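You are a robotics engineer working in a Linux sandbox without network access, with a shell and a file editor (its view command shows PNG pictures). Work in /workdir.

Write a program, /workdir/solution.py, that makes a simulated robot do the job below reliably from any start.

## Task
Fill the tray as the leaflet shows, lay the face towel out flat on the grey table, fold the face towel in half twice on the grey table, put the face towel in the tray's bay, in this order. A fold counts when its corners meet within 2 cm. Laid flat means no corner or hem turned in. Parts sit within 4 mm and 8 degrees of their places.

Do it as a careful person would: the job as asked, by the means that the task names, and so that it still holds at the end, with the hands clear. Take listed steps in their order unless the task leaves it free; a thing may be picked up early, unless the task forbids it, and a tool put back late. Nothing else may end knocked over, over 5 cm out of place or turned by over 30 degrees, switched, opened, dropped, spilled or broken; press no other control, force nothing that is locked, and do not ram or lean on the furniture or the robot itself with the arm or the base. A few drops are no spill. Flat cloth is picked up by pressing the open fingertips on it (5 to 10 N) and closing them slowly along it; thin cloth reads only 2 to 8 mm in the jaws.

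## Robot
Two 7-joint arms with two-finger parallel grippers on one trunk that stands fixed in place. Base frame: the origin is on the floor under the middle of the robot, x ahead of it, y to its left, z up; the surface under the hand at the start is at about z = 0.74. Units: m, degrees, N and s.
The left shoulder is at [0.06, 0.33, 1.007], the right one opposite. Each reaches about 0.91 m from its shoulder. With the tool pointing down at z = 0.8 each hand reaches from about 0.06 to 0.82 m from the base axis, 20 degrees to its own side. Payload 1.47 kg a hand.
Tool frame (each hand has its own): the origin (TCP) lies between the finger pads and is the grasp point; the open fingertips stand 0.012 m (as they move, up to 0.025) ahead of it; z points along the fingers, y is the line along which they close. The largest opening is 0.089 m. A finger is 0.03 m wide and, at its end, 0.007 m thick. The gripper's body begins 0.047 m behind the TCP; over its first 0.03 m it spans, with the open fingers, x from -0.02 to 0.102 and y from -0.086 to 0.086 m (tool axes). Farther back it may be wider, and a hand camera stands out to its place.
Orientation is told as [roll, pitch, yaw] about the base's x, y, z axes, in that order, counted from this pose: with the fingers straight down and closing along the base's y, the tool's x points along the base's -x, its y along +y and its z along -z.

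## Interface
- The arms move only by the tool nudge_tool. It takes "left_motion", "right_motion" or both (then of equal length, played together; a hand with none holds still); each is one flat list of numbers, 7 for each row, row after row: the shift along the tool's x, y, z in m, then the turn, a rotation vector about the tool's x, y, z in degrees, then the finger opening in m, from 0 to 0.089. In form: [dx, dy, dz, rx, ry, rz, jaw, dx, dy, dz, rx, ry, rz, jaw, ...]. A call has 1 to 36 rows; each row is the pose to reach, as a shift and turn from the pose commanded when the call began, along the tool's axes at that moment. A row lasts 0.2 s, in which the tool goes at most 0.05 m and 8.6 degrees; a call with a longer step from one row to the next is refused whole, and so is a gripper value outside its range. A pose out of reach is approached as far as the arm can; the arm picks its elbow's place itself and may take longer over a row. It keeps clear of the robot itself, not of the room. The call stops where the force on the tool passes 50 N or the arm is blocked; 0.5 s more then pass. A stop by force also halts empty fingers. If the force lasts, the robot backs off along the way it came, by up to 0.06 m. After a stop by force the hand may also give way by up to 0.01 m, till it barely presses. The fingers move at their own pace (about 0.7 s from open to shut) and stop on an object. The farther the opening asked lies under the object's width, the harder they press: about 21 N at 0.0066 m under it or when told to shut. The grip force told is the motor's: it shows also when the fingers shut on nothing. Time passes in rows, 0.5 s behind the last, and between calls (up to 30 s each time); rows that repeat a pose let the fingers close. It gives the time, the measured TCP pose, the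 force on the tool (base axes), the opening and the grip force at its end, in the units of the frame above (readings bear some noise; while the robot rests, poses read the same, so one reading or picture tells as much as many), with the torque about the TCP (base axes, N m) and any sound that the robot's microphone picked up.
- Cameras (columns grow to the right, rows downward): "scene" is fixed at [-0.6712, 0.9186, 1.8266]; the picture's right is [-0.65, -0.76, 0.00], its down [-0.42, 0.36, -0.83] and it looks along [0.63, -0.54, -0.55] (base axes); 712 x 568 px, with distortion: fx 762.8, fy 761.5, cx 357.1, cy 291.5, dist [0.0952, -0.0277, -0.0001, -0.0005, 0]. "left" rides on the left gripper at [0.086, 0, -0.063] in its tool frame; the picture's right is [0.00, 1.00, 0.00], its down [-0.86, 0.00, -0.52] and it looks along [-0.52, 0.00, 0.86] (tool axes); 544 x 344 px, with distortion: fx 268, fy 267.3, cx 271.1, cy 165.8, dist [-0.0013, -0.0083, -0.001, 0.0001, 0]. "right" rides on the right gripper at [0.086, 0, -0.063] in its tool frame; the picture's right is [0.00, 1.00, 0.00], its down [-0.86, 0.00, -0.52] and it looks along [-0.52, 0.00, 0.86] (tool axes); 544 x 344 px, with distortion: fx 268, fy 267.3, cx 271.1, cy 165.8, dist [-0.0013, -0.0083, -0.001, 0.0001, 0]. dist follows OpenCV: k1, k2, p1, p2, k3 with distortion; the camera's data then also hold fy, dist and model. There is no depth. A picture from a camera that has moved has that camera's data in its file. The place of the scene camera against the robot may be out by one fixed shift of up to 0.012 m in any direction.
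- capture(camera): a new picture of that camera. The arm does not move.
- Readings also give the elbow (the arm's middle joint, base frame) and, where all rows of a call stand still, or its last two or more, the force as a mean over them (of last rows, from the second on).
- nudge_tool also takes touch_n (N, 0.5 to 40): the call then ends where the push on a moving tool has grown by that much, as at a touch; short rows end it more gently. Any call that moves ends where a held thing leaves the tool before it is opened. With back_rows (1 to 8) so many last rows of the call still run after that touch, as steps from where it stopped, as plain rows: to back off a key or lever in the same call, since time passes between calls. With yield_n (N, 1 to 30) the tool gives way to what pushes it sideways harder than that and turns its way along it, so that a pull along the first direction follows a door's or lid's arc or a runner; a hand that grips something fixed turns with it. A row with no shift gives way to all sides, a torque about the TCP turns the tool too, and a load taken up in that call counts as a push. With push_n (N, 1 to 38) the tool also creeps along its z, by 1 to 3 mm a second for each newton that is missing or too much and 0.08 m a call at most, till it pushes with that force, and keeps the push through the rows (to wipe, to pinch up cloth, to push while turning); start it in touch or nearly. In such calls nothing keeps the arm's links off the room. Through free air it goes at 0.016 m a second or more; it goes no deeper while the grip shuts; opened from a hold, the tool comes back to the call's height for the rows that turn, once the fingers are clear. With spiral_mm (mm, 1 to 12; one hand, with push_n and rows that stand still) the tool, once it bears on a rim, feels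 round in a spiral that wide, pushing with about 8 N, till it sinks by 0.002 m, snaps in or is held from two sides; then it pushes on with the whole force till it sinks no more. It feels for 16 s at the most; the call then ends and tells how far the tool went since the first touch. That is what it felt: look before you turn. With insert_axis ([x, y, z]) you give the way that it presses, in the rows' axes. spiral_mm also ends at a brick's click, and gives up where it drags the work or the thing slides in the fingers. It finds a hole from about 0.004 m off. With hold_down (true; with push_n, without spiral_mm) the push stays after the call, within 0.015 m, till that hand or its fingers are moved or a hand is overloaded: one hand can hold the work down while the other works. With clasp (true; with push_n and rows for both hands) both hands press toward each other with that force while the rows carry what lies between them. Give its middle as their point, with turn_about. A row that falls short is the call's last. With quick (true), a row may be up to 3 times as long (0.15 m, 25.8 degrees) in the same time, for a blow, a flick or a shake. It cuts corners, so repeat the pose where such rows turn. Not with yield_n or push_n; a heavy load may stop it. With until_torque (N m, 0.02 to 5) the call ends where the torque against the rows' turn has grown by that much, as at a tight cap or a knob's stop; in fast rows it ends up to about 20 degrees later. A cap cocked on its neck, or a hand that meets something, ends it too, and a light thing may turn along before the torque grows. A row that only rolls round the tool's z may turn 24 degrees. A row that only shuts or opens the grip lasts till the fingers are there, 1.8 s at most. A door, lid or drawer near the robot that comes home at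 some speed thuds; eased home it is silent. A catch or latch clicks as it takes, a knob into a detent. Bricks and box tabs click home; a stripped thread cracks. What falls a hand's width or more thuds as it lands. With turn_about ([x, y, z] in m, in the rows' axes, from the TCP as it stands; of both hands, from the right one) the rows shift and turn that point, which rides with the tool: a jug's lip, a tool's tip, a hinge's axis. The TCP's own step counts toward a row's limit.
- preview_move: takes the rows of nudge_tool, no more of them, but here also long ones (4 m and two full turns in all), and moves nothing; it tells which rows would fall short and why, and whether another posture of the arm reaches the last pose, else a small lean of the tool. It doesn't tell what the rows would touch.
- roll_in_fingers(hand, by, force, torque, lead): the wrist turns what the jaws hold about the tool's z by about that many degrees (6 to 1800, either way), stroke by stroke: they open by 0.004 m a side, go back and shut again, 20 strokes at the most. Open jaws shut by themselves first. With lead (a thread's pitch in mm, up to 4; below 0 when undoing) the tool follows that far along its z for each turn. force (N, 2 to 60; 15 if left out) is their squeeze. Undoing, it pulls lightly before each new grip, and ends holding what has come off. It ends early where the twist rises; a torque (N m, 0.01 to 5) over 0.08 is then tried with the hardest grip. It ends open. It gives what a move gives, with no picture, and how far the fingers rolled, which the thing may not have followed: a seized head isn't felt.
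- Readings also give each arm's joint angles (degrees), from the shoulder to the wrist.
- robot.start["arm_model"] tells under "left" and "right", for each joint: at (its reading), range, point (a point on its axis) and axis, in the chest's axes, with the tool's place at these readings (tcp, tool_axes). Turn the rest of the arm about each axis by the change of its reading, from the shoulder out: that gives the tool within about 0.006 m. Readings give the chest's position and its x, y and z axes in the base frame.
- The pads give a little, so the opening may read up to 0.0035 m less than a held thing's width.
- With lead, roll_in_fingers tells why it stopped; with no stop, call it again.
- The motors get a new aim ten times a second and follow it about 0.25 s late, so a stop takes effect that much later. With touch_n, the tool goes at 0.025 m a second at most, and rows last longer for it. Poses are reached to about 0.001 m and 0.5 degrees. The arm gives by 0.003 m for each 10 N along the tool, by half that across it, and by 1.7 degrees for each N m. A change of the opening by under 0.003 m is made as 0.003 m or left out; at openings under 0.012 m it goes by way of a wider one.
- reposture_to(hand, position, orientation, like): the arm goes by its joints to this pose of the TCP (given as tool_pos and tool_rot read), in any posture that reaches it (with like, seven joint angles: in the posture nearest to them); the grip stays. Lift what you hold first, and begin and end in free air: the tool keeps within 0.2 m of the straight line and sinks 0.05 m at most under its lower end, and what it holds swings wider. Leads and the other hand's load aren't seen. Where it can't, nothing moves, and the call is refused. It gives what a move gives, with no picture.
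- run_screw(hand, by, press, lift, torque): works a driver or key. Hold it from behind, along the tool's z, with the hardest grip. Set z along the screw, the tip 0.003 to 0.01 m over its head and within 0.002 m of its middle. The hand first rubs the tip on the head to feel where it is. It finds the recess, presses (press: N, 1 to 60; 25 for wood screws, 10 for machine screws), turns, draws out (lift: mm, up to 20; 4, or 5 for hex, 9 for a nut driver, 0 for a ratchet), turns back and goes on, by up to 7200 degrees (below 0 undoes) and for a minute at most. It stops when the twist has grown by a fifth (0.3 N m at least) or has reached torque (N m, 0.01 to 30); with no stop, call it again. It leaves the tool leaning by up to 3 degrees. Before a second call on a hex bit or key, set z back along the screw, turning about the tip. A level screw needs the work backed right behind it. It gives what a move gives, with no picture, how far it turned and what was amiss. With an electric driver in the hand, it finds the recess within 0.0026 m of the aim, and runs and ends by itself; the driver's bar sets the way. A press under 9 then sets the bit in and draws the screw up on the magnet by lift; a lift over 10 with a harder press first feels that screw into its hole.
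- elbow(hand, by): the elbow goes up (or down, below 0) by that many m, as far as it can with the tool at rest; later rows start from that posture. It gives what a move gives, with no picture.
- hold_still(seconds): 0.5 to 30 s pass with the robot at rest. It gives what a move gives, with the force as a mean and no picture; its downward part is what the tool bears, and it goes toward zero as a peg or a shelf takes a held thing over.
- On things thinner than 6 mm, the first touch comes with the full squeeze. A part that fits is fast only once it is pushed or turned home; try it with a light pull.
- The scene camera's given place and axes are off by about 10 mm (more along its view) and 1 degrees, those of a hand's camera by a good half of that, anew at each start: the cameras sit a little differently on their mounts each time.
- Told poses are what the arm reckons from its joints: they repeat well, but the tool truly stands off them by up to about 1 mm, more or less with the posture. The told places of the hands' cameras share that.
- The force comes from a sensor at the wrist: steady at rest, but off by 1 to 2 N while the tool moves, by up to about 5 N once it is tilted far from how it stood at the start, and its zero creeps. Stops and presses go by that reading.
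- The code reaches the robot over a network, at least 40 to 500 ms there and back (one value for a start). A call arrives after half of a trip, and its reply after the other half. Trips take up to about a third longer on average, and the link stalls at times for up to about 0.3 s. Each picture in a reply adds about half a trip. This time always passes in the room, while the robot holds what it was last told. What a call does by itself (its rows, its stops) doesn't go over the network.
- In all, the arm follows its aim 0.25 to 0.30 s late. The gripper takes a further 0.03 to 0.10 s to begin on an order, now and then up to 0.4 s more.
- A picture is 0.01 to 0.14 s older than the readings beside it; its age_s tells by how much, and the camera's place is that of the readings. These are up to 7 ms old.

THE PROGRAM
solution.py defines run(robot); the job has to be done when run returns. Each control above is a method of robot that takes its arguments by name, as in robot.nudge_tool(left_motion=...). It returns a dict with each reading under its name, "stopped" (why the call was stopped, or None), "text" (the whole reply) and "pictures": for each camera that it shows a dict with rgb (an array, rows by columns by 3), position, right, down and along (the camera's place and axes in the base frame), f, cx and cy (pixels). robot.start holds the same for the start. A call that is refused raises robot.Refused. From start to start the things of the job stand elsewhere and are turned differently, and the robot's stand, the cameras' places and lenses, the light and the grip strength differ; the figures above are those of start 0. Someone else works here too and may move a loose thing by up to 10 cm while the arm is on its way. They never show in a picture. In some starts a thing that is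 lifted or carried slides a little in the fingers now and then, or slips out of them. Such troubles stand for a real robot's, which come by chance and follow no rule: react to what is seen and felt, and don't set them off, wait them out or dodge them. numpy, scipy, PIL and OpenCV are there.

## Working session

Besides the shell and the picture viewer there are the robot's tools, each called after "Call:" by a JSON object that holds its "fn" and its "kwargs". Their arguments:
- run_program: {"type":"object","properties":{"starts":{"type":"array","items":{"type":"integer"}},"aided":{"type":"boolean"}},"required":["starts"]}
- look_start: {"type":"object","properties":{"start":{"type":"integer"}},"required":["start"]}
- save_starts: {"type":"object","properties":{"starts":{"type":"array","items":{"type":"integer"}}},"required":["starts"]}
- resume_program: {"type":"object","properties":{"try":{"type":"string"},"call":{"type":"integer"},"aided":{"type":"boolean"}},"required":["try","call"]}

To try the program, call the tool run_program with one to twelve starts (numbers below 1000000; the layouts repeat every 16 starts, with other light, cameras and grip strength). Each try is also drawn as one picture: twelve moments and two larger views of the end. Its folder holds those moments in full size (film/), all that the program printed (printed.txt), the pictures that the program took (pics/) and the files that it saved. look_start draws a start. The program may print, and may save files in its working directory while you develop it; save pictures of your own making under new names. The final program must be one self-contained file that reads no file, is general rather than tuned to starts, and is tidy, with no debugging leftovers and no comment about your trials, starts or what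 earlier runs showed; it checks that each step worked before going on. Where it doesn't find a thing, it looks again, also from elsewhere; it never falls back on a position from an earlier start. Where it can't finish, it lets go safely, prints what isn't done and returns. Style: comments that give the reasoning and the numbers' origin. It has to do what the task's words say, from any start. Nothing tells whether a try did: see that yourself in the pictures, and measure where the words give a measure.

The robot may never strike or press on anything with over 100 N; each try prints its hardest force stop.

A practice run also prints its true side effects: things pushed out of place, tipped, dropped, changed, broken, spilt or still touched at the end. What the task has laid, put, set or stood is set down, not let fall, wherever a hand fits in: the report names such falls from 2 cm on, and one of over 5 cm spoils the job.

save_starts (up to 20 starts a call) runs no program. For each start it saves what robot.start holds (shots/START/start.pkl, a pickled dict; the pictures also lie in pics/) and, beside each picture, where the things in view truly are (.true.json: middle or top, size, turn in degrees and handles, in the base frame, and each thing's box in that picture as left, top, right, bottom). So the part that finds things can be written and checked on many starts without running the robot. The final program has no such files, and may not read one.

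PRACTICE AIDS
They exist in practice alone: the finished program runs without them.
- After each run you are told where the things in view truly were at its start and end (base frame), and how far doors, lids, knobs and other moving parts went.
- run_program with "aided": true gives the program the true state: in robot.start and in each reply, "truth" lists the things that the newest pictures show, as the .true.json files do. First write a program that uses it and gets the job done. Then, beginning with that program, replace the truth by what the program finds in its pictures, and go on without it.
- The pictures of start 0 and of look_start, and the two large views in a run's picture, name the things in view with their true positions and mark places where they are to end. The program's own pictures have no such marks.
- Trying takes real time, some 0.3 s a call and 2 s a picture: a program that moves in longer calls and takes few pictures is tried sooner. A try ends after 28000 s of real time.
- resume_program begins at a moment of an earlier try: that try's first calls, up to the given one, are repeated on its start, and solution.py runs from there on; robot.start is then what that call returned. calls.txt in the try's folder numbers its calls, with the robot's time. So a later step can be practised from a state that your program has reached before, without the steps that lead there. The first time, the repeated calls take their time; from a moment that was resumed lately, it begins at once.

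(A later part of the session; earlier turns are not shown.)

```bash
cd /workdir && cat src/50_room.py
```

```text
# ---------------------------------------------------------------------------------------
# What stands where, and moving among it
# ---------------------------------------------------------------------------------------

OVER_ALL = TABLE + 0.115                      # 24 mm over the tallest part in its pocket
TABLE_ENDS = (-0.445, 0.895)                  # in y, from the tray; a wall follows on the left


class Room:
    """Keeps the places of the things on the table up to date and the hands clear of them."""

    def __init__(self, arms):
        self.arms = arms
        self.tray = self.leaflet = self.edge = None
        self.feet = {}                        # standing part: the middle of its underside
        self.seated = set()                   # parts that are in their places

    def surface(self, part, point):
        """The point under this one at which a part would come to rest."""
        if part is SOAP and span(point - self.feet.get(DISH, UP)) < DISH.radius - SOAP.radius:
            return at_height(point, self.feet[DISH][2] + DISH_FLOOR)
        u, v, _ = self.tray.local(point)
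        if abs(u) > TRAY_HALF[0] or abs(v) > TRAY_HALF[1]:
            return at_height(point, TABLE)
        sunk = u < BLOCK_U or any(np.hypot(u - POCKET_U, v - p.pocket) < p.radius / 2 for p in PARTS)
        return at_height(point, TABLE + (TRAY_FLOOR if sunk else BLOCK_TOP))

    def gap(self, centres, radii, but=()):
        """The least distance of balls from the things on the table, but for those named."""
        gaps = [(self.tray.y + TABLE_ENDS[1] + 0.05 if self.tray else 1.0) - centres[:, 1]]
        if self.tray and self.tray not in but:
            local = self.tray.local(centres)
            out = np.c_[np.abs(local[:, :2]) - TRAY_HALF, local[:, 2] - WALL_TOP]
            hollow = (np.abs(local[:, :2] - [BAY_U, 0.0]) - BAY_HALF).max(1)
            gaps.append(np.hypot(np.linalg.norm(np.maximum(out, 0), axis=1), np.minimum(hollow, 0)))
        if self.leaflet:                      # taken as a solid wedge on its 0.193 deep base
            local = self.leaflet.local(centres)
            face = local @ unit([-LEAFLET[2], 0.0, LEAFLET[1]])
            out = np.c_[np.maximum(face, local[:, 0] - 0.193), np.abs(local[:, 1]) - LEAFLET[0],
                        local[:, 2] - LEAFLET[2]]
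            gaps.append(np.linalg.norm(np.maximum(out, 0), axis=1) + np.minimum(out.max(1), 0))
        for part, foot in self.feet.items():
            if part not in but:
                off = centres - foot
                for radius, height in ((part.radius, part.body), (part.top, part.height)):
                    out = np.c_[np.hypot(off[:, 0], off[:, 1]) - radius, off[:, 2] - height]
                    gaps.append(np.linalg.norm(np.maximum(out, 0), axis=1))
        return float((np.min(gaps, 0) - radii).min())

    def route(self, hand, goal, height=OVER_ALL):
        """Up, across and down to a goal; round the leaflet on the robot's side if need be."""
        up, over = (at_least(p, height) for p in (self.arms.pose(hand), goal))
        across = self.arms.rows({hand: [up, over]})[hand]
        halfway = min(across, key=lambda p: np.linalg.norm(2 * p.tip - up.tip - over.tip))
        routes = []
        for back in (0.0, 0.05, 0.1, 0.15, 0.2):
            way = [up, drawn_in(hand, halfway._replace(tip=halfway.tip - [back, 0, 0])), over]
            gap = min(self.gap(*hand_balls(p)) for p in self.arms.rows({hand: way})[hand])
            routes.append((min(gap, 0.02) - back / 100, way + [goal]))
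            if gap >= 0.02:
                break
        return max(routes, key=lambda r: r[0])[1]

    def travel(self, goals):
        """Takes empty hands to poses. An arm that has wound itself up is set right by its
        joints, high up and near its shoulder, where the swing of that meets nothing."""
        self.arms.go({hand: self.route(hand, goal) for hand, goal in goals.items()}, 0.045)
        for hand, goal in goals.items():
            if not self.arms.near(hand, goal) and not self.arms.wound(hand):
                self.arms.go({hand: self.route(hand, goal)})
            if self.arms.wound(hand) or not self.arms.near(hand, goal):
                way = bearing(goal.tip - SHOULDER[hand])
                home = Pose(at_height(SHOULDER[hand], TABLE + 0.3) + heading(way) * 0.38,
                            facing(way + 180), self.arms.jaw[hand])
                log('UNWIND', hand, self.arms.now[hand + '_joint angles'])  #DEV
                self.arms.go({hand: self.route(hand, home)}, 0.045)
                self.arms.unwind(hand, home)
                log('  unwound', hand, self.arms.now[hand + '_joint angles'])  #DEV
                if not self.arms.go({hand: self.route(hand, goal)}, 0.045):
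                    raise Unfinished(f"the {hand} arm cannot get to {np.round(goal.tip, 2)}")
        # An elbow that has swung out swings on from there, and the left one may meet the wall.
        toward = unit(level(self.arms.pose("left").tip - SHOULDER["left"]))
        if np.cross(toward, self.arms.now["left_elbow"] - SHOULDER["left"])[2] > 0.08:
            log('ELBOW', self.arms.now['left_elbow'], self.arms.now['left_joint angles'])  #DEV
            self.arms.call("elbow", hand="left", by=0.3)
            log('  raised', self.arms.now['left_elbow'], self.arms.now['left_joint angles'])  #DEV

    def carry(self, hand, goal, load, radius):
        """Carries a part to above a goal, no higher than 22 mm over what lies on the way, so
        that it does not fall far if it slips. load: points of its axis, in the tool's axes."""
        def clear(pose):
            centres, radii = hand_balls(pose)
            centres = np.vstack([centres, pose.tip + load @ pose.axes.T])
            radii = np.r_[radii, np.full(len(load), radius)]
            return min(self.gap(centres, radii), np.min(centres[:, 2] - radii) - TABLE) > 0.022

        start = self.arms.pose(hand)
        halfway = self.route(hand, goal)[1]
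        halfway = halfway._replace(tip=at_height(halfway.tip, goal.tip[2]))
        low = [start] + [drawn_in(hand, p) for p in self.arms.rows({hand: [halfway, goal]}, 0.025)[hand]]
        lifts = [next((h for h in np.arange(0.01, 0.125, 0.01) if clear(raised(p, h))), 0.12) for p in low]
        return self.arms.go({hand: [raised(p, h) for p, h in
                                    zip(low, ndimage.maximum_filter1d(lifts, 3))]}, 0.03)

    def vantage(self, hand, target, distance, twist=0.0):
        """A looking pose, with the wrist turned by twist from the middle of its range."""
        target = at_height(target, TABLE)
        return looking(hand, target, distance, bearing(target - SHOULDER[hand]) + 180.0 + twist)

    def view(self, hand, target, distance, twist=0.0):
        self.travel({hand: self.vantage(hand, target, distance, twist)})
        return self.arms.look(hand)

    def parking(self, hand):
        """Out at its own side, high over the table."""
        left = self.tray.y + TABLE_ENDS[1] - 0.18 if self.tray else 0.45
        return self.vantage(hand, [0.42, left if hand == "left" else -0.5], 0.40)

    def park(self, hand):
        self.travel({hand: self.parking(hand)})

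    def leave(self):
        """Lowers whatever the hands hold till it touches, lets go, and takes them well away."""
        held = {hand: self.arms.pose(hand) for hand in HANDS if self.arms.shut[hand]}
        if held:
            self.arms.go({hand: pose._replace(tip=at_height(pose.tip, TABLE + 0.01))
                          for hand, pose in held.items()}, step=0.005, touch_n=3.0)
        for hand in held:
            self.arms.release(hand, min(OPEN, self.arms.width(hand) + 0.02))
            self.arms.go({hand: at_least(self.arms.pose(hand), OVER_ALL)}, step=0.025)
        self.travel({hand: self.parking(hand) for hand in HANDS})

    def depth(self, right, left):
        """The x up to which the table is free of the leaflet between two values of y."""
        if self.leaflet is None:
            return self.edge + 0.37
        foot = self.leaflet.world(leaflet_face(np.linspace(-1, 1, 22), 0.0))
        return min(foot[(foot[:, 1] > right) & (foot[:, 1] < left), 0], default=self.edge + 0.6)

    def survey(self):
        """Finds the tray, calibrates both cameras on it, then finds the leaflet and the parts."""
        views = {hand: [] for hand in HANDS}
        # From 0.45 up, a picture covers 0.55 of the table's depth and 0.9 of its width.
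        for x, y in ((0.68, 0.27), (0.44, 0.30), (0.55, 0.18), (0.55, 0.48)):
            self.travel({h: self.vantage(h, [x, y * np.sign(SHOULDER[h][1])], 0.45) for h in HANDS})
            for hand in HANDS:
                views[hand].append(self.arms.look(hand))
            self.tray = spot_tray(views["left"] + views["right"], 0.8)
            if self.tray and len(views["left"]) > 1:
                break
        if self.tray is None:
            raise Unfinished("the tray was not found")
        wide = views["left"] + views["right"]
        for hand, rounds in (("left", ((0.30, -60), (0.28, 60), (0.22, 0))),
                             ("right", ((0.28, 75), (0.28, -75), (0.19, 0)))):
            self.park(OTHER[hand])
            views[hand] += self.calibrate(hand, views[hand], rounds)
        self.leaflet, edge = spot_leaflet(wide, self.tray), spot_table_edge(wide, self.tray)
        for x, distance, twist in ((-0.14, 0.3, 70), (0.2, 0.45, 0), (-0.14, 0.3, -70), (0.3, 0.45, 40)):
            if not (self.leaflet if x > 0 else edge):
                self.park("right")
                wide.append(self.view("left", self.tray.world([x, 0.3, 0]), distance, twist))
                self.park("left")
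                self.leaflet, edge = spot_leaflet(wide, self.tray), spot_table_edge(wide, self.tray)
        self.edge = edge or self.tray.x - TRAY_HALF[0]   # the table reaches at least that far
        self.spot_parts(views["right"])
        log('tray', rnd(self.tray), 'edge', self.edge, 'leaflet', self.leaflet and rnd(self.leaflet), {p.name: rnd(f) for p, f in self.feet.items()})  #DEV

    def calibrate(self, hand, earlier, rounds):
        """Turning the camera parts its sideways error from the tray's place, and changing its
        height parts its tilt from its shift. If the fit is poor, the tray was moved meanwhile."""
        for _ in range(3):
            views = [self.view(hand, self.tray.world([0.05, 0, 0]), distance, twist)
                     for distance, twist in rounds]
            self.arms.mount[hand][:] = 0.0
            self.tray = spot_tray(views[-2:], 0.8) or self.tray
            self.tray = fit_tray(self.tray, earlier + views, (25, 10, 6, 3, 3), True)[0]
            counts = [fit_tray(self.tray, [view], (3,))[1] for view in views]
            log('calibrated', hand, rnd(self.arms.mount[hand] * [1e3, 1e3, 1e3, 1, 1, 1], 1), rnd(self.tray, 4), counts)  #DEV
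            if min(counts) > 90:              # of 280 edge points, a picture shows about 200
                return views
            earlier = []
        raise Unfinished(f"the {hand} camera could not be calibrated on the tray")

    def on_leaflet(self, view, point):
        if self.leaflet is None:
            return False
        corners = self.leaflet.world(leaflet_face(np.array([-1, 1, 1, -1]), np.array([0, 0, 1, 1])))
        rim = np.vstack([np.linspace(corners[k - 1], corners[k], 8) for k in range(4)])
        return cv2.pointPolygonTest(np.float32(view.project(rim)),
                                    tuple(np.float32(view.project(point))), False) > 0

    def spot_parts(self, views, bases=(TABLE,)):
        """Brings the places of the loose standing parts up to date. A top counts where the
        part was before, or where some view shows the part's colour under it."""
        for part in [p for p in PARTS if p not in self.seated]:
            known, found = self.feet.get(part), []
            for view in views:
                middle = view.on_plane(view.centre, TABLE)[:2]
                wide = 1.1 * (view.place[2] - TABLE)
                for base in bases:
                    for foot in spot_tops(view, part, middle - wide, middle + wide, base):
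                        foot, share = fit_top(view, part, self.surface(part, foot))
                        colour = max(body_colour(other, part, foot) for other in views)
                        same = known is not None and span(foot - known) < 0.004
                        if share > 0.7 and (same or colour > 0.25) and self.may_lie(view, foot):
                            found.append((same + colour - np.linalg.norm(view.place - foot), foot))
            if found:
                self.feet[part] = max(found, key=lambda f: f[0])[1]

    def may_lie(self, view, point):
        """Whether a part seen there is real: not print on the leaflet, not on another table."""
        return (np.all(point[:2] > WORK_AREA[0]) and np.all(point[:2] < WORK_AREA[1])
                and point[1] > self.tray.y + TABLE_ENDS[0] - 0.05 and not self.on_leaflet(view, point))

    def patches(self, view, part):
        """Where a view may show a part that is not known to stand. White caps and gleams look
        like the dish, so its patches count only at the tray: elsewhere it cannot lean."""
        return [point for point in spot_patches(view, part) if self.may_lie(view, point)
                and all(span(point - foot) > p.radius for p, foot in self.feet.items() if p is not DISH)
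                and (part is not DISH or np.all(np.abs(self.tray.local(point)[:2]) - TRAY_HALF < 0.03))]

    def look_closely(self, part, rough, earlier):
        """Seen aslant, a standing part and a fallen one look alike, so looks from straight above."""
        twist = 0 if span(rough - SHOULDER["right"]) > 0.45 else 125   # this puts the wrist farther out
        view = self.view("right", rough, 0.22, twist)
        self.spot_parts([earlier, view], (TABLE, TABLE + BLOCK_TOP))
        near = [point for point in self.patches(view, part) if span(point - rough) < 0.05]
        log('closely', part.name, rnd(rough), part in self.feet, rnd(near))  #DEV
        if part in self.feet:
            return None
        if near and part is not DISH:
            lying = spot_lying(view, part, self.surface(part, near[0]) + UP * part.radius)
            if lying:
                return lying[0], top_bearing([earlier, view], part, *lying)
        if part in BOTTLES:
            return None
        foot, share = fit_top(view, part, at_height(rough, TABLE + 0.016), 8)
        places = ([foot] if share > 0.35 else []) + near   # leaning, it keeps some of its round edge
        return (places[0], None) if places else None

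    def search(self, part, last=None):
        """Looks for a part round a place, then over all the table on the tray's side. A standing
        part is noted. Of a fallen one, the middle and the bearing of its top (None if it only
        leans) are given."""
        last = self.feet.pop(part, last)
        places = [] if last is None else [(last, 0.3, 0), (last + [0.08, -0.05, 0], 0.33, 50)]
        places += [(self.tray.world([u, v, 0]), distance, twist) for u, v, distance, twist in (
            (0.2, -0.22, 0.4, 0), (-0.05, -0.25, 0.36, 60), (0.0, 0.0, 0.36, -50), (0.1, -0.36, 0.3, -50),
            (-0.12, -0.2, 0.3, -70), (0.3, -0.1, 0.36, 30), (0.1, 0.2, 0.4, 0))]
        views = []
        for place, distance, twist in places:
            views = views[-2:] + [self.view("right", place, distance, twist)]
            self.spot_parts(views, (TABLE, TABLE + BLOCK_TOP))
            for rough in self.patches(views[-1], part)[:2]:
                fallen = part not in self.feet and self.look_closely(part, rough, views[-1])
                if fallen:
                    return fallen
            if part in self.feet:
                return None
        raise Unfinished(f"the {part.name} was not found")

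    def track_tray(self, view):
        """Refits the tray in a close view. Tells whether it still stands about where it did."""
        tray, count = fit_tray(self.tray, [view], (6, 3))
        log('track', count, rnd((np.array(tray) - self.tray) * [1e3, 1e3, 1], 2))  #DEV
        if count < 35:                        # one side alone, which gives 30, may match by chance
            return False
        self.move_tray(tray)
        return True

    def refind_tray(self, hand):
        """Fits the tray afresh in a wide view: from where it stood, and from where it seems to."""
        for distance, twist in ((0.38, 0), (0.42, 50), (0.42, -50)):
            view = self.view(hand, self.tray.world([0.03, 0, 0]), distance, twist)
            count, tray = best_of(fit_tray(rough, [view], (15, 6, 3))[::-1]
                                  for rough in (self.tray, spot_tray([view], 0.5) or self.tray))
            if count > 66:                    # two of the four sides give 60 at most
                return self.move_tray(tray)
        raise Unfinished("the tray was lost from sight")

    def move_tray(self, tray):
        for part in self.seated:
            self.feet[part] = tray.world(self.tray.local(self.feet[part]))
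        self.tray = tray
```

```bash
cd /workdir && cat src/60_fill.py
```

```text
# ---------------------------------------------------------------------------------------
# Filling the tray. The parts stand on the right, so the right hand does it.
# ---------------------------------------------------------------------------------------

class Filler:
    HAND = "right"
    LOOSE = 0.016                             # the jaws pass a part with 8 mm to each side
    ROOMY = 0.015                             # more room round the hand than this gains nothing

    def __init__(self, room):
        self.room, self.arms = room, room.arms
        self.last = None                      # where the part in work was last seen or let go

    def seat(self, part):
        """Where a part's foot belongs, and how deep that lies under the rim round it."""
        if part is SOAP:
            return self.room.feet[DISH] + UP * DISH_FLOOR, DISH.height - DISH_FLOOR
        return self.room.tray.world([POCKET_U, part.pocket, TRAY_FLOOR]), BLOCK_TOP - TRAY_FLOOR

    def space(self, hold, but=()):
        """The least gap round a hand that comes to a hold from above."""
        loose = opened(hold, hold.jaw + self.LOOSE)
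        return self.room.gap(*hand_balls(hold, *[raised(loose, h) for h in (0, 0.02, 0.05, 0.1)]), but)

    def ease(self, hold, but=()):
        """Scores a hold in metres of room, less a little for a twisted wrist. -1 is out of reach."""
        if not (twist_ok(self.HAND, hold) and in_reach(self.HAND, hold)
                and in_reach(self.HAND, raised(hold, 0.11))):
            return -1.0
        return min(self.space(hold, but), self.ROOMY) - 2e-5 * abs(wrist_twist(self.HAND, hold) - 180)

    def best_hold(self, part, foot, tilt):
        """The score and pose of the best hold on a part that stands at foot, with the fingers
        tilted about their closing line. Parts are round, so the yaw is free."""
        in_place = foot[2] > TABLE and self.room.tray.local(foot)[0] > BLOCK_U
        but = (part, DISH, self.room.tray) if in_place else (part,)
        yaws = bearing(foot - SHOULDER[self.HAND]) + np.arange(50, 311, 10)
        holds = [Pose(foot + UP * part.grip, facing(y, tilt, y), 2 * part.radius) for y in yaws]
        return best_of((self.ease(hold, but), hold) for hold in holds)

    def best_spare(self, jaw, tilt, under, twists):
        """The score and pose for setting a part down on free table beside the tray. under is
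        the point, in the tool's axes, that is to meet the table."""
        options = []
        for spot in self.room.tray.world(plan_grid((-0.04, -0.32), (0.2, -0.19), 0.06, 0.0)).reshape(-1, 3):
            free = self.room.gap(spot[None] + UP * 0.02, np.array([0.05]))
            for yaw in bearing(spot - SHOULDER[self.HAND]) + np.array(twists):
                axes = facing(yaw, tilt, yaw)
                hold = Pose(spot - axes @ under, axes, jaw)
                options.append((min(self.ease(hold), free) + free / 50, hold))
        return best_of(options)

    def plan(self, part):
        """The least tilt at which the hand has reach and room at both ends of the move."""
        best = (-0.5, None)
        for tilt in (0, -8, 8, -16, 16, -24, 24, -32, 32, -40, -48):
            if best[0] < self.ROOMY - 2e-4 * abs(tilt):
                ends = [self.best_hold(part, foot, tilt)[0] for foot in (self.room.feet[part], self.seat(part)[0])]
                best = best_of([best, (min(ends) - 2e-4 * abs(tilt), tilt)])
        log('plan', part.name, rnd(best[0], 4), best[1])  #DEV
        if best[1] is None:
            raise Unfinished(f"the {part.name} or its place is out of reach")
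        return best[1]

    def take(self, hold, top, fallen=False):
        """Comes down on a part whose top is at that height and grips it. Tells if that worked.
        After a touch on the way, the jaws would topple a standing bottle; nothing else minds."""
        hand, loose = self.HAND, opened(hold, hold.jaw + self.LOOSE)
        self.arms.go({hand: at_least(loose, top + 0.015)})
        down = self.arms.go({hand: loose}, step=0.005, touch_n=5.0)
        if (down or fallen) and self.arms.grip(hand, hold.jaw):
            return True
        log('grip failed', down, self.arms.width(hand))  #DEV
        self.arms.release(hand, loose.jaw)
        return False

    def let_go(self, hold):
        self.arms.release(self.HAND, hold.jaw + 0.012)
        self.last = self.arms.pose(self.HAND).tip
        self.arms.go({self.HAND: at_least(self.arms.pose(self.HAND), OVER_ALL)}, step=0.025)

    def set_down(self, part, goal, load):
        """Carries the held part to a pose over bare table and lowers it till it touches."""
        hand = self.HAND
        self.room.carry(hand, goal, load, part.radius)
        if self.arms.holds(hand, goal.jaw):
            here = self.arms.pose(hand)
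            down = here._replace(tip=at_height(here.tip, goal.tip[2] - 0.006))
            self.arms.go({hand: down}, step=0.003, touch_n=3.0)
        self.let_go(goal)

    def pick(self, part):
        """One attempt to take a standing part. Gives the tilt of the hold, or None."""
        hand, room = self.HAND, self.room
        tilt, planned = self.plan(part), dict(room.feet)
        hold = self.best_hold(part, planned[part], tilt)[1]
        room.travel({hand: at_least(opened(hold, hold.jaw + self.LOOSE), OVER_ALL)})
        view = self.arms.look(hand)
        room.spot_parts([view])
        foot, share = fit_top(view, part, room.feet[part])
        self.last = foot
        devpart(self.arms, 'seen', part, foot, share, 'yaw', round(yaw_and_swing(hold.axes)[0]))  #DEV
        # Bare table gives a share of 0.35 at most, a shaded cap 0.6, a level dish or soap 0.95.
        if share < (0.5 if part in BOTTLES else 0.8):
            del room.feet[part]
            if share > 0.35 and part not in BOTTLES:   # it leans on something
                self.rescue(part, foot, None)
        elif all(span(room.feet[p] - planned.get(p, UP)) < 0.008 for p in room.feet):   # none moved
            if self.take(hold._replace(tip=foot + UP * part.grip), foot[2] + part.height,
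                         part not in BOTTLES):
                del room.feet[part]
                return tilt
        return None

    def rescues(self, part, middle, top):
        """The ways to take a fallen part to the free table, as (score, hold, goal). One that
        lies on its side is taken aslant and turned upright about the jaws' closing line; the 90
        degrees are shared out so that the camera clears the table both times. Without room or
        reach for that, it is only laid more handily, with its top toward the shoulder. One that
        leans settles flat by itself."""
        rest, lying = self.room.surface(part, middle), top is not None
        axis = heading(top) if lying else np.zeros(3)
        # Each way: the yaw against the top, the tilts before and after, the wrist's twists after.
        ways = [(0, -55, 35, (100, 140, 180, 220, 260))] if lying else []
        ways += [(flip, tilt, tilt, [t for t in (50, 90, 180, 270, 310) if abs(wrap(t - flip)) >= 130])
                 for tilt in (0, -25, 20) for flip in range(0, 360, 90 if lying else 30)]
        for flip, tilt, then, twists in ways:
            yaw, endwise = bearing(axis) + flip, lying and flip % 180 > 0
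            jaw, axes = part.height if endwise else 2 * part.radius, facing(yaw, tilt, yaw)
            if jaw + self.LOOSE > OPEN:
                continue
            centre = rest + axis * (part.height - part.body) / 2 * endwise
            under, cost = middle - axis * part.body / 2, 0.0
            if then == tilt:
                axes = reaching(self.HAND, rest + UP * 0.125, axes, jaw).axes
                under, cost = centre, 0.004 + 0.001 * endwise + 0.02 * (1 + axes[2, 2])
            low = centre + UP * (0.002 + 0.015 * abs(axes[2, 0]))   # a finger's corner is lowest
            free, goal = self.best_spare(jaw, then, (under - low) @ axes, twists)
            for aside in (0.0, -0.008, 0.008):
                for rise in np.arange(0.0, part.radius if lying else 0.023, 0.002):
                    hold = Pose(low + UP * rise + heading(yaw) * aside, axes, jaw)
                    if self.space(hold) > -0.001:   # as deep as the tray lets the fingers go
                        room = min(free, self.ease(hold, (self.room.tray,)), 0.008)
                        yield room - cost - rise / 3 - abs(aside) / 4, hold, goal
                        break

    def rescue(self, part, middle, top):
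        """One attempt to set a fallen part upright on the free table. top is the bearing of its
        top if it lies on its side, and None if it leans."""
        score, hold, goal = best_of([(-1.0, None, None), *self.rescues(part, middle, top)])
        log('rescue', rnd(score, 4), hold and (rnd(hold.tip), rnd(hold.axes[:, 2], 2), hold.jaw, rnd(goal.tip), rnd(goal.axes[:, 2], 2)), [(t['centre'], t['tilt']) for t in [(truth() or {}).get(TN[part.name])] if t])  #DEV
        if score < -0.5:
            raise Unfinished(f"the {part.name} has fallen where the hand cannot take it")
        self.last = middle
        self.room.travel({self.HAND: at_least(opened(hold, hold.jaw + self.LOOSE), OVER_ALL)})
        if self.take(hold, TABLE + 0.06, True):
            axis = np.zeros(3) if top is None else heading(top)
            ends = np.array([part.radius / 2, part.height - part.radius / 2]) - part.body / 2
            self.set_down(part, goal, (middle + np.outer(ends, axis) - hold.tip) @ hold.axes)
        self.room.refind_tray(self.HAND)      # the fingers may have pushed it

    def insert(self, hold, depth):
        """Lowers the held part into its place. Tells whether it went past the rim."""
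        hand = self.HAND

        def lower():
            here = self.arms.pose(hand)
            self.arms.go({hand: here._replace(tip=at_height(here.tip, hold.tip[2] - 0.003))},
                         step=0.002, touch_n=4.0)
            log('touch', rnd((self.arms.pose(hand).tip - hold.tip) * 1e3, 1))  #DEV
            return self.arms.pose(hand).tip[2] - hold.tip[2] < 0.45 * depth

        self.arms.go({hand: raised(hold, depth + 0.008)}, step=0.025)
        if lower() or lower():                # brushing the rim also ends the first descent
            return True
        here = self.arms.pose(hand)
        self.arms.play({hand: [here] * 4}, push_n=6.0, spiral_mm=4.0,
                       insert_axis=[float(v) for v in -here.axes[2]])
        log('spiral', rnd((self.arms.pose(hand).tip - hold.tip) * 1e3, 1))  #DEV
        return self.arms.pose(hand).tip[2] - hold.tip[2] < 0.45 * depth

    def place(self, part, tilt):
        """One attempt to set the held part in. Whatever happens, the hand ends empty."""
        hand, room = self.HAND, self.room
        hold = self.best_hold(part, self.seat(part)[0], tilt)[1]
        up = hold.axes[2]                     # the part's axis, in the tool's axes
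        load = np.outer(np.array([part.radius, part.height]) - part.grip, up)
        there = room.carry(hand, raised(hold, 0.04), load, part.radius)
        if not self.arms.holds(hand, hold.jaw):
            log('LOST', part.name, (truth() or {}).get(TN[part.name]))  #DEV
            return self.let_go(hold)
        view = self.arms.look(hand)
        steady = there and room.track_tray(view)
        if steady and part is SOAP:
            room.feet[DISH] = fit_top(view, DISH, room.feet[DISH])[0]
        devpart(self.arms, 'in hand', part, self.arms.pose(hand).tip - UP * part.grip, 0, 'yaw', round(yaw_and_swing(hold.axes)[0]))  #DEV
        seat, depth = self.seat(part)
        hold = hold._replace(tip=seat + UP * part.grip)
        if steady and self.insert(hold, depth):
            self.let_go(hold)
            view = self.arms.look(hand)
            room.track_tray(view)
            seat = self.seat(part)[0]
            foot, share = fit_top(view, part, seat)
            devpart(self.arms, 'placed', part, foot, share, 'vs seat', rnd((foot - seat) * 1e3, 1))  #DEV
            if self.is_seated(part, foot, share):
                room.feet[part] = seat
                room.seated.add(part)
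        else:
            # It has slid in the fingers, or the tray has been moved: start afresh.
            log('PUT BACK', part.name, there, steady)  #DEV
            self.set_down(part, self.best_spare(hold.jaw, tilt, -up * part.grip, (90, 135, 180, 225, 270))[1], load)
            room.refind_tray(hand)

    def is_seated(self, part, foot, share):
        """A part on the rim would show 8 mm too high, which reads as 4 mm or more aside."""
        return share > 0.6 and span(foot - self.seat(part)[0]) < 0.0035

    def fill(self, part):
        room, self.last = self.room, None
        for _ in range(14):                   # a fall costs up to three rounds
            fallen = None if part in room.feet else room.search(part, self.last)
            if fallen:
                self.rescue(part, *fallen)
            elif (tilt := self.pick(part)) is not None:
                self.place(part, tilt)
            if part in room.seated:
                return
        raise Unfinished(f"the {part.name} could not be set into its place")

    def check(self):
        """Looks whether all parts still sit in their places, and strikes out those that don't."""
        room, doubtful = self.room, list(PARTS)
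        room.park("left")
        room.refind_tray(self.HAND)
        for v, twist in ((0.0, 0), (0.08, 50), (-0.06, -50), (0.04, -90)):
            if doubtful:
                view = room.view(self.HAND, room.tray.world([POCKET_U, v, 0.0]), 0.25, twist)
                room.track_tray(view)
                log('check', [(p.name, rnd((f - room.feet[p])[:2] * 1e3, 1), s) for p in doubtful for f, s in [fit_top(view, p, room.feet[p])]])  #DEV
                doubtful = [p for p in doubtful if not self.is_seated(p, *fit_top(view, p, room.feet[p]))]
        for part in set(doubtful + [SOAP] * (DISH in doubtful)):
            room.seated.remove(part)
            del room.feet[part]
        return not doubtful

    def run(self):
        for part in PARTS:
            if part not in self.room.seated:
                self.fill(part)
```

```bash
cd /workdir && cat src/70_towel.py
```

```text
# ---------------------------------------------------------------------------------------
# Handling the towel
# ---------------------------------------------------------------------------------------

AHEAD, LEFTWARD = np.eye(3)[:2]
INWARD = {"left": -LEFTWARD, "right": LEFTWARD}

# How a hand takes cloth: the inner finger comes down on it at point, the outer one beside it.
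# inward runs from the outer finger to the inner one.
Nip = namedtuple("Nip", "point inward yaw jaw roll")


class Towel:
    """Looking at the towel, taking hold of it and letting it go."""

    def __init__(self, room):
        self.room, self.arms = room, room.arms
        self.place = np.array([room.edge + 0.2, room.tray.y + 0.33, TABLE])   # where to look first

    def views(self, target, distance, shifts):
        """Views of the left hand, all turned alike so that they match well."""
        first = self.room.vantage("left", target + np.r_[shifts[0], 0.0], distance)
        self.room.travel({"left": first, "right": self.room.parking("right")})
        views = [self.arms.look("left")]
        for shift in shifts[1:]:
            self.arms.go({"left": first._replace(tip=first.tip + np.r_[np.subtract(shift, shifts[0]), 0.0])})
            views.append(self.arms.look("left"))
        return views

    def look(self, distance=0.34):
        """The towel from around its middle. The shifts also look past the fingers."""
        for attempt in range(6):
            shifts = np.array([[0.03, 0.05], [-0.08, 0.0], [0.03, -0.05]]) * distance / 0.34
            cloth = Cloth(self.views(self.place, distance, shifts), self.place)
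            if cloth.outline is None:         # look farther along the table, then over the tray
                self.place = self.place + LEFTWARD * (0.2, -0.45, 0.25)[attempt % 3]
                continue
            off, self.place = span(cloth.middle - self.place), at_height(cloth.middle, TABLE)
            if off < 0.07:
                return cloth
        raise Unfinished("the towel was not found")

    def poised(self, hand, nip):
        """The pose in which a nip's fingers meet the cloth, or None if it is out of reach.
        The roll lowers the outer finger. A lean for reach goes about the closing line, so that
        both fingertips still touch, and the hand moves over to bring their low ends to the nip."""
        for pitch in sorted(range(-30, 31, 3), key=abs):
            axes = leaned(facing(nip.yaw, nip.roll, bearing(nip.inward)), pitch, nip.yaw)
            across = axes[:, 1] * np.sign(axes[:, 1] @ nip.inward)
            over = heading(nip.yaw) * np.clip(pitch / 15, -1, 1) * 0.008
            pose = Pose(nip.point + over - across * nip.jaw / 2, axes, nip.jaw)
            if in_reach(hand, pose) and in_reach(hand, raised(pose, 0.11)):
                return pose
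        return None

    def room_for(self, pose, way):
        """The least gap round a hand that comes down at a pose, as far as the fingers may sink,
        and gathers the cloth along a way: nothing else may get between the jaws."""
        low = pose._replace(tip=at_height(pose.tip, TABLE + TRAY_FLOOR))
        poses = [Pose(low.tip + way * (low.jaw - jaw) / 2, low.axes, jaw)
                 for jaw in np.linspace(low.jaw, 0.004, 4)] + [raised(low, 0.03), raised(low, 0.06)]
        return self.room.gap(*hand_balls(*poses))

    def can_take(self, hand, nip):
        """Whether a nip is in reach and has room. The outer finger, 7 mm thick, has to stand
        on the table, or it would catch on the table's edge."""
        pose = self.poised(hand, nip)
        return bool(pose and twist_ok(hand, pose, 30) and self.room_for(pose, nip.inward) > 0.003
                    and (nip.point - nip.inward * nip.jaw)[0] > self.room.edge + 0.009)

    def holds(self, hand):
        return self.arms.shut[hand] and self.arms.width(hand) > 0.0012   # cloth reads 2 mm or more

    def touch(self, poses):
        """Brings hands over poses and sets their open fingertips on the cloth there."""
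        self.room.travel({hand: at_least(pose, OVER_ALL) for hand, pose in poses.items()})
        self.arms.go({hand: raised(pose, 0.02) for hand, pose in poses.items()}, step=0.025)
        for hand, pose in poses.items():
            down = pose._replace(tip=at_height(pose.tip, TABLE - 0.008))
            self.arms.go({hand: down}, step=0.005, touch_n=3.0)

    def gather(self, ways, push):
        """Shuts the jaws along the cloth under a push. A hand with a way moves along it by as
        much as its fingers close, so that one of them stays put. Tells if all hold cloth."""
        rows = {}
        for hand, way in ways.items():
            here = self.arms.pose(hand)
            closing = [opened(here, jaw) for jaw in np.r_[np.linspace(here.jaw, 0.004, 7)[1:], 0, 0]]
            rows[hand] = [p._replace(tip=p.tip + way * (here.jaw - max(p.jaw, 0.004)) / 2)
                          for p in closing]
        self.arms.play(rows, push_n=push)
        self.arms.shut.update(dict.fromkeys(ways, True))
        for hand in ways: log('  pinch', hand, 'end %.4f w %.4f' % (self.arms.pose(hand).tip[2] - TABLE, self.arms.width(hand)), devtowel(self.arms, hand))  #DEV
        return all(self.holds(hand) for hand in ways)

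    def take(self, nips):
        """Pinches the towel's edge: the outer finger scoops it up against the inner one, and
        the cloth beyond does not move. Two hands shut together, or one would pull the edge from
        under the other. 7 N is the middle of the push that cloth needs."""
        if not all(self.can_take(hand, nip) for hand, nip in nips.items()):
            log('  NO ROOM', nips)  #DEV
            return False
        self.touch({hand: self.poised(hand, nip) for hand, nip in nips.items()})
        return self.gather({hand: nip.inward for hand, nip in nips.items()}, 7.0)

    def carry(self, ways, step=0.025, **options):
        """Moves hands that hold cloth through ways of (tip, axes). Tells if they still hold it."""
        ways = {hand: [reaching(hand, tip, axes, 0.0) for tip, axes in way] for hand, way in ways.items()}
        self.arms.go(ways, step, 6.0, **options)
        return all(self.holds(hand) for hand in ways)

    def let_go(self, hands, away):
        """Opens the jaws and lifts them, a little toward the side where the held edge belongs."""
        for hand in hands:
            self.arms.shut[hand] = False
        self.arms.play({hand: [opened(self.arms.pose(hand), 0.04)] * 2 for hand in hands})
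        ways = {}
        for hand in hands:
            here = self.arms.pose(hand)
            ways[hand] = [at_least(here._replace(tip=here.tip + away * 0.02), z) for z in (TABLE + 0.05, OVER_ALL)]
            ways[hand] = [reaching(hand, *pose) for pose in ways[hand]]
        self.arms.go(ways, step=0.02)

    def trail(self, hand):
        """Hangs the towel from one hand, which undoes its crumples, and draws it out along
        the table toward the tray. It hangs 0.42 long at most: its diagonal."""
        end = np.array([self.room.edge + 0.19, self.room.tray.y + TRAY_HALF[1] + 0.065, TABLE])
        here, axes = self.arms.pose(hand), facing(180)
        aloft = end + [0, 0.45 if hand == "left" else 0.2, 0.44]   # the right arm gets no farther
        if self.carry({hand: [(at_least(here, TABLE + 0.12).tip, here.axes), (aloft, axes)]}, 0.03):
            self.carry({hand: [(end + [0, 0.07, 0.045], axes), (end + UP * 0.012, axes)]})
        self.let_go([hand], -LEFTWARD)
        self.place = end + LEFTWARD * 0.18

    def give_up(self):
        """A nip has missed or slipped: a hand that still has the towel aloft lays it down."""
        log('  GIVE UP', [self.arms.width(h) for h in HANDS])  #DEV
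        holding = [hand for hand in HANDS if self.holds(hand)]
        if holding and self.arms.pose(holding[0]).tip[2] > TABLE + 0.03:
            free = OTHER[holding[0]]
            self.let_go([free], -INWARD[free])
            self.room.park(free)
            self.trail(holding[0])
        else:
            self.let_go(HANDS, np.zeros(3))

    def pluck(self, points):
        """Pinches up the top layer alone, with narrow jaws and a light push, at the first of
        these points that has room, and draws the towel out by it. That undoes folds."""
        options = []
        for rank, point in enumerate(points):
            for yaw in bearing(point - SHOULDER["left"]) + np.arange(60, 301, 30):
                pose = reaching("left", at_height(point, TABLE + 0.02), facing(yaw), 0.03)
                options.append((min(self.room_for(pose, 0.0), 0.012) - 1e-4 * rank
                                - 1e-6 * abs(wrist_twist("left", pose) - 180), pose))
        room, pose = best_of(options)
        log('pluck', rnd(room), rnd(pose.tip))  #DEV
        if room < 0.0:
            raise Unfinished("the towel lies where no hand can take it")
        self.touch({"left": raised(pose, 0.03)})
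        if self.gather({"left": np.zeros(3)}, 5.0):
            self.trail("left")
        else:
            self.give_up()


class Spreader(Towel):
    """Lays the towel flat. Hung between two points of its hem, a sheet falls into two plain
    layers, and then its corners show. Hung between two neighbouring corners, it falls into one."""

    SLANT = 20.0                              # the fingers point inward, as the cloth pulls them

    def nips(self, hand, vertex):
        """The ways to pinch a vertex, each after its cost. 28 mm in, a corner is wider than
        the finger. Closing along the line that halves it, and upright, holds best."""
        found = []
        for askew in (0, -18, 18, -35, 35):
            inward = heading(bearing(vertex.inward) + askew)
            for by in (90, -90):
                nip = Nip(vertex.point + vertex.inward * 0.028, inward, bearing(inward) + by, 0.05, 6.0)
                if self.can_take(hand, nip):
                    tilt = self.poised(hand, nip).axes[2, 0]
                    found.append(((tilt / 0.6) ** 2 + (askew / 120) ** 2, nip))
        return found

    def hoist(self, nips):
        """The ways (tip, axes) from two nips to where the towel hangs across the table."""
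        left, right = (nips[hand].point for hand in HANDS)
        line, width = bearing(left - right), max(span(left - right) - 0.015, 0.19)
        first = level(left + right) / 2
        last = np.array([self.room.edge + 0.2, self.room.tray.y + TRAY_HALF[1] + 0.25, 0.0])
        ways = {hand: [] for hand in HANDS}
        for f, height in ((0.0, 0.07), (0.15, 0.18), (0.4, 0.28), (0.7, 0.34), (1.0, 0.35)):
            now = line + f * wrap(90 - line)
            for hand, side in zip(HANDS, (0, 180)):
                # The jaws come to close across the line between the hands, by the least turn.
                yaw = nips[hand].yaw + f * wrap(90 - line) - f * wrap(2 * (nips[hand].yaw - line)) / 2
                tip = first + f * (last - first) + heading(now + side) * width / 2
                ways[hand].append((at_height(tip, TABLE + height),
                                   facing(yaw, self.SLANT * min(1, 0.5 + f), now + side + 180)))
        return ways

    def best_pair(self, vertices):
        """The best two vertices to lift: their score, their nips, and whether both are corners."""
        options = [(-9.0, None, False)]
        easy = {hand: [(v, *option) for v in vertices for option in self.nips(hand, v)] for hand in HANDS}
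        for one, left_cost, left in easy["left"]:
            for other, right_cost, right in easy["right"]:
                apart, line = span(one.point - other.point), bearing(one.point - other.point)
                # Corners over a side apart are opposite ones: they leave the other two in one place.
                score = (one.corner + other.corner - left_cost - right_cost
                         - (wrap(line - 90) / 180) ** 2 - 4 * max(0.0, SIDE - 0.02 - apart)
                         - max(0.0, apart - SIDE - 0.02) * (1 + 14 * one.corner * other.corner))
                if apart > 0.17 and abs(wrap(line - 90)) < 110 and score > -0.5:
                    options.append((score, {"left": left, "right": right}, min(one.corner, other.corner) > 0.6))
        options.sort(key=lambda option: -option[0])
        return next(option for option in options if option[1] is None or self.workable(option[1]))

    def workable(self, nips):
        poses = {hand: [self.poised(hand, nips[hand])] + [reaching(hand, *w, 0.0) for w in way]
                 for hand, way in self.hoist(nips).items()}
        for hand in HANDS:
            twists = [wrist_twist(hand, pose) for pose in poses[hand]]
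            if not all(twist_ok(hand, p, 30) for p in poses[hand]) or np.abs(np.diff(twists)).max() > 120:
                return False
        return min(map(hands_gap, poses["left"], poses["right"])) > 0.015

    def site(self, by_hem):
        """Where to lay the towel: its middle's y, and the x at which the hands end and begin.
        It goes as near the tray as lets the left hand pinch its near corner upright: that takes
        0.25 between wrist and shoulder. Held by other than a hem, it needs more room all round."""
        aside, rim = (0.235, 0.075) if by_hem else (0.27, 0.10)
        options = []
        for y in self.room.tray.y + TRAY_HALF[1] + np.arange(aside, 0.37, 0.01):
            depth = self.room.depth(y - 0.17, y + 0.17)
            near = max(self.room.edge + rim, min(0.365, depth - 0.35))
            stretch = span([near - 0.045, y + 0.13, 0.0] - SHOULDER["left"])
            options.append((min(stretch, 0.25) - y / 20, y, near, min(depth + 0.005, near + 0.365)))
        return best_of(options)[1:]

    def spread(self, nips, corners):
        """Lifts the towel by two nips, pulls it taut and lays it down toward the robot."""
        ways = self.hoist(nips)
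        axes = {hand: ways[hand][-1][1] for hand in HANDS}
        middle = (ways["left"][-1][0] + ways["right"][-1][0]) / 2

        def both(points, width):
            return {hand: [(p - INWARD[hand] * width / 2, axes[hand]) for p in points] for hand in HANDS}

        def apart():
            return span(self.arms.pose("left").tip - self.arms.pose("right").tip)

        if not (self.take(nips) and self.carry(ways) and self.carry(both([middle], 0.42), 0.002, touch_n=3.0)):
            return self.give_up()
        width = apart() - 0.006
        log('  stretched', rnd(apart()), rnd(self.arms.force('left'), 1), rnd(self.arms.force('right'), 1), [self.arms.width(h) for h in HANDS], devtowel(self.arms, 'left'))  #DEV
        y, near, far = self.site(corners and width < SIDE)
        # The lower hem touches at a height of 0.29. It tucks under unless it trails behind the
        # hands then, as it does in the first half swing (0.45 s) after they start from rest.
        for way, step in ((((far, 0.35),), 0.022), (((far, 0.312),), 0.007),
                          (((near + 0.035, 0.03), (near, 0.012)), 0.03)):
            if not self.carry(both([np.array([x, y, TABLE + z]) for x, z in way], width), step):
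                return self.give_up()
        self.let_go(HANDS, -AHEAD)
        self.place = np.array([near + 0.13, y, TABLE])

    def flatten(self, suits):
        """Gives the corners of the towel once it lies flat in a place that suits."""
        spreads = 2                           # a heap is drawn out first
        for _ in range(24):
            cloth = self.look()
            corners = cloth.flat()
            devcloth(cloth, cloth.vertices)  #DEV
            if corners is not None and suits(corners):
                return corners
            corners, stray = cloth.quadrangle()
            if stray < 0.015 and cloth.share < 0.6:   # it lies folded, open at the far left
                self.pluck(corners[2] + np.outer((0.2, 0.3, 0.5), corners[0] - corners[2]))
                continue
            score, nips, both = self.best_pair(cloth.vertices)
            log('pair %.2f' % score, nips and {h: (rnd(n.point), round(n.yaw)) for h, n in nips.items()})  #DEV
            if nips and (both or cloth.share > 0.9 or spreads < 2):
                self.spread(nips, both)
                spreads += 1
                continue
            spreads = 0
            score, nip = best_of([(-9.0, None)] + [
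                (v.corner + 2 * span(v.point - cloth.middle) - cost - 1e-3 * abs(wrap(nip.yaw - 180)), nip)
                for v in cloth.vertices for cost, nip in self.nips("left", v)])
            log('trail %.2f' % score, nip and (rnd(nip.point), round(nip.yaw)))  #DEV
            if nip is None:
                self.pluck(np.linspace(cloth.outline.mean(0), cloth.outline[::60], 4)[:3].reshape(-1, 3))
            elif self.take({"left": nip}):
                self.trail("left")
            else:
                self.give_up()
        raise Unfinished("the towel could not be laid flat")
```

```bash
cd /workdir && cat src/80_fold.py src/90_run.py
```

```text
class Folder(Spreader):
    """Folds the flat towel's near half over its far half, then the right half over the left,
    and draws it into the tray's bay. Quadrangles run anticlockwise from the near right corner."""

    # The way of a held edge: the share of its travel, and its height over the end. A flatter
    # arc rolls the bend along and drags the lower half; a higher one would lift that half.
    ARC = ((0.03, 0.03), (0.12, 0.063), (0.3, 0.097), (0.5, 0.11), (0.7, 0.095), (0.85, 0.063),
           (0.94, 0.03), (1.0, 0.0))

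    def arc(self, hand, end, lean=0.0):
        """The way (tip, axes) over to an end, the fingers leaning back as the cloth trails."""
        here = self.arms.pose(hand)
        yaw, back = yaw_and_swing(here.axes)[0], bearing(here.tip - end)
        return [(at_height(here.tip + f * (end - here.tip), end[2] + rise),
                 facing(yaw, lean * min(1.0, f / 0.7), back)) for f, rise in self.ARC]

    def open_one_side(self, hands, toward, jaw):
        """Opens the jaws while the hands shift so that only the finger on that side moves."""
        rows = {}
        for hand in hands:
            here, width = self.arms.pose(hand), self.arms.width(hand)
            across = here.axes[:, 1] * np.sign(here.axes[:, 1] @ toward)
            rows[hand] = [Pose(here.tip + across * (j - width) / 2, here.axes, j)
                          for j in np.r_[np.linspace(width, jaw, 6)[1:], jaw]]
            self.arms.shut[hand] = False
        self.arms.play(rows)

    def withdraw(self, hands, shifts):
        poses = {hand: self.arms.pose(hand) for hand in hands}
        self.arms.go({hand: [reaching(hand, p.tip + shift, p.axes, p.jaw) for shift in shifts]
                      for hand, p in poses.items()}, step=0.013)

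    def first_nips(self, flat):
        """The near corners, far enough along the hem for the whole 30 mm wide finger. Over
        20 mm in from the hem, the jaws would pinch up a ridge, and the fold would come out long."""
        ahead = unit(flat[1] + flat[2] - flat[0] - flat[3])
        jaw = np.clip(flat[:, 0].min() - self.room.edge + 0.001, 0.03, 0.042)   # less near the edge
        return {hand: Nip(corner + ahead * 0.015 + np.cross(UP, ahead) * side * 0.02, ahead,
                          bearing(ahead) - 90 * side, jaw, 6.0)
                for hand, corner, side in (("left", flat[3], -1), ("right", flat[0], 1))}

    def second_nip(self, half):
        """The middle of the right edge, deep enough for both layers."""
        leftward = unit(half[2] - half[1])
        point = half[1] + unit(half[0] - half[1]) * 0.05 + leftward * 0.036
        return Nip(point + UP * LAYER, leftward, bearing(leftward) + 90, 0.056, 10.0)

    def suits(self, flat):
        """Whether the hands have reach and room for both folds where the towel lies."""
        nips = self.first_nips(flat)
        ahead = nips["left"].inward
        for hand, nip in nips.items():
            end = reaching(hand, nip.point + ahead * (SIDE - 0.025), facing(nip.yaw), 0.04)
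            if not (self.can_take(hand, nip) and self.room_for(end, 0.0) > 0.003):
                log('  does not suit', hand, self.can_take(hand, nip), rnd(flat))  #DEV
                return False
        log('  suits?', rnd(bearing(ahead), 1), self.can_take("left", self.second_nip(flat - LEFTWARD * 0.01)), [rnd(self.poised(h, n).axes[2, 0], 2) for h, n in nips.items()])  #DEV
        return (abs(bearing(ahead)) < 12
                and self.can_take("left", self.second_nip(flat - LEFTWARD * 0.01)))

    def first(self, flat):
        """Two hands bring the near corners over the far ones."""
        nips = self.first_nips(flat)
        if not self.take(nips):
            return False
        # The held hem falls 10 to 20 mm beyond the fingers. It is set 5 mm to the left, because
        # the second fold pushes it out again: as the inner layer, it has the shorter way round.
        ahead, ways = nips["left"].inward, {}
        leftward = np.cross(UP, ahead)
        for hand, near, far, short in (("left", flat[3], flat[2], 0.012),
                                       ("right", flat[0], flat[1], 0.022)):
            aside = (self.arms.pose(hand).tip - near) @ leftward + 0.005
            end = far - ahead * short + leftward * aside
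            ways[hand] = self.arc(hand, at_height(end, TABLE + 0.015))
        if not self.carry(ways, 0.016):
            return False
        layers('  end1', 1)  #DEV
        rec(stage='end1', tips=[self.arms.pose(h).tip for h in HANDS])  #DEV
        self.open_one_side(HANDS, ahead, 0.04)
        self.withdraw(HANDS, (UP * 0.02, UP * 0.1))
        self.place = flat.mean(0) + ahead * SIDE / 4
        return True

    def second(self, half):
        """The left hand brings the right edge over the left one; the right hand can't reach."""
        nip = self.second_nip(half)
        if not self.take({"left": nip}):
            return False
        # The held edge falls beyond the fingers: its outer layer by 21 mm, its inner by 30.
        leftward = nip.inward
        end = nip.point + leftward * ((np.mean(self.met[2], 0) - nip.point) @ leftward - 0.026)
        end = at_height(end, TABLE + 0.024)
        if not self.carry({"left": self.arc("left", end, 50.0)}, 0.016):
            return False
        layers('  end2')  #DEV
        rec(stage='end2', tips=[self.arms.pose('left').tip], ends=end)  #DEV
        self.open_one_side(["left"], -leftward, 0.035)
        self.withdraw(["left"], (leftward * 0.035 + UP * 0.003, leftward * 0.06 + UP * 0.1))
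        self.place = half.mean(0) + leftward * SIDE / 4
        return True

    def stow(self, quarter):
        """Draws the towel by its closed edge over the tray's low wall. Hanging, its layers
        would slide on each other, and so they would in the sharp bend under upright fingers."""
        self.met[2] = []
        self.room.refind_tray("left")
        tray, inward = self.room.tray, np.cross(UP, unit(quarter[1] - quarter[0]))
        point = at_height(quarter[:2].mean(0) + inward * 0.042, TABLE + 3.5 * LAYER)
        yaw = bearing(inward) + 90
        if not self.take({"left": Nip(point, inward, yaw, 0.064, 12.0)}):
            return False
        layers('  pinched')  #DEV
        u, v, _ = tray.local(self.arms.pose("left").tip)
        lane, wall, end = BAY_U - 0.005, TRAY_HALF[1], -0.046
        # Off the table; into line with the bay; over the wall; down, and upright again.
        way = (((u, v - 0.01, 0.03), yaw, 18), ((lane + 0.02, v - 0.07, 0.035), yaw - 20, 36),
               ((lane - 0.005, wall + 0.085, 0.05), tray.yaw + 175, 36),
               ((lane, wall - 0.04, 0.05), tray.yaw + 180, 36),
               ((lane, wall - 0.09, 0.04), tray.yaw + 180, 36),
               ((lane, end, 0.03), tray.yaw + 180, 36), ((lane, end + 0.01, 0.024), tray.yaw + 180, 0))
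        if not self.carry({"left": [(tray.world(p), facing(yaw, lean, yaw + 90))
                                    for p, yaw, lean in way]}, 0.012):
            return False
        self.open_one_side(["left"], heading(tray.yaw - 90), 0.055)
        self.withdraw(["left"], (UP * 0.02, UP * 0.1))
        self.place = tray.world([BAY_U, 0.0, 0.0])
        return True

    def inspect(self, layers, floor):
        """The corners of the towel folded into that many layers, and by how much its own
        corners miss each other: the span of all that are known at one corner of the stack."""
        cloth = self.look(0.26 if layers == 2 else 0.22)
        corners, stray = cloth.quadrangle()
        devcloth(cloth); rec(stage=(1 if layers == 2 else 3 if floor else 2), quad=corners, stray=stray); devlayers(layers, floor)  #DEV
        log('  VERDICT', 'sides', corners is not None and rnd(sides_of(corners) * 1e3, 0), 'stray %.0f' % (stray * 1e3))  #DEV
        # The bends and the layers' thickness add to the halved sides.
        sides = np.tile([SIDE / 2, SIDE * 2 / layers], 2) + layers * 0.002
        if stray > 0.015 or np.abs(sides_of(corners) - sides).max() > 0.017:
            return corners, SIDE
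        if floor and (np.abs(self.room.tray.local(corners)[:, :2] - [BAY_U, 0]) - BAY_HALF).max() > 0.003:
            log('  OUT OF THE BAY', rnd(self.room.tray.local(corners)))  #DEV
            return corners, SIDE
        misses = []
        for k in (1, 2) if layers == 2 else (2,):
            outward = np.array([unit(corners[k] - corners[k + way]) for way in (1, -1)])
            corner = at_height(corners[k], TABLE + floor + (layers - 0.4) * LAYER)
            view = self.room.view("left", corner - 0.015 * outward.sum(0) - 0.01 * AHEAD, 0.18)
            self.met[k] += layer_ends(view, corner, outward)
            misses.append(span(np.ptp(self.met[k] @ outward.T, axis=0)))
            devcorner(view, corner, outward, self.met[k], layers, floor, k, misses[-1])  #DEV
        return corners, max(misses)

    def run(self):
        # Each step with the layers that it leaves, their height over the table, and the miss
        # allowed. The span reads some 4 mm too large, which leaves room for the later steps.
        steps = ((self.first, 2, 0.0, 0.016), (self.second, 4, 0.0, 0.019),
                 (self.stow, 4, TRAY_FLOOR, 0.021))
        for attempt in range(8):
            corners, self.met = self.flatten(self.suits), {1: [], 2: []}
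            name_corners(corners); log('CYCLE'); rec(stage=0, quad=corners)  #DEV
            for step, layers, floor, allowed in steps:
                if not step(corners):
                    log('FAIL', step.__name__)  #DEV
                    self.give_up()
                    break
                corners, miss = self.inspect(layers, floor)
                if miss > allowed + 0.001 * min(attempt, 3):
                    log('REJECT', step.__name__, rnd(miss))  #DEV
                    break
            else:
                return
        raise Unfinished("the towel could not be folded and laid in with its corners together")


def run(robot):
    """The steps in their order. If one fails, or a part has left its place by the end, the work
    is taken up again from the first step that does not hold."""
    room, stowed = Room(Arms(robot)), False
    DEV['truth'] = robot.start.get('truth')  #DEV
    for _ in range(4):
        try:
            undone = "the tray is not filled" + ("" if stowed else ", the towel is not folded in its bay")
            room.leave() if room.edge else room.survey()
            Filler(room).run()
            if not stowed:
                undone = "the towel is not folded in its bay"
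                Folder(room).run()
                stowed = True
            undone = "not all parts are seen in their places"
            if Filler(room).check():
                undone = None
                break
        except (Unfinished, robot.Refused) as reason:
            undone += f" ({reason})"
        log('UNFINISHED', undone)  #DEV
    try:
        room.leave()
    except (Unfinished, robot.Refused) as reason:
        print(f"The hands could not be parked ({reason}).")
    print(f"Not done: {undone}." if undone else "The tray is filled and the folded towel is in its bay.")
```

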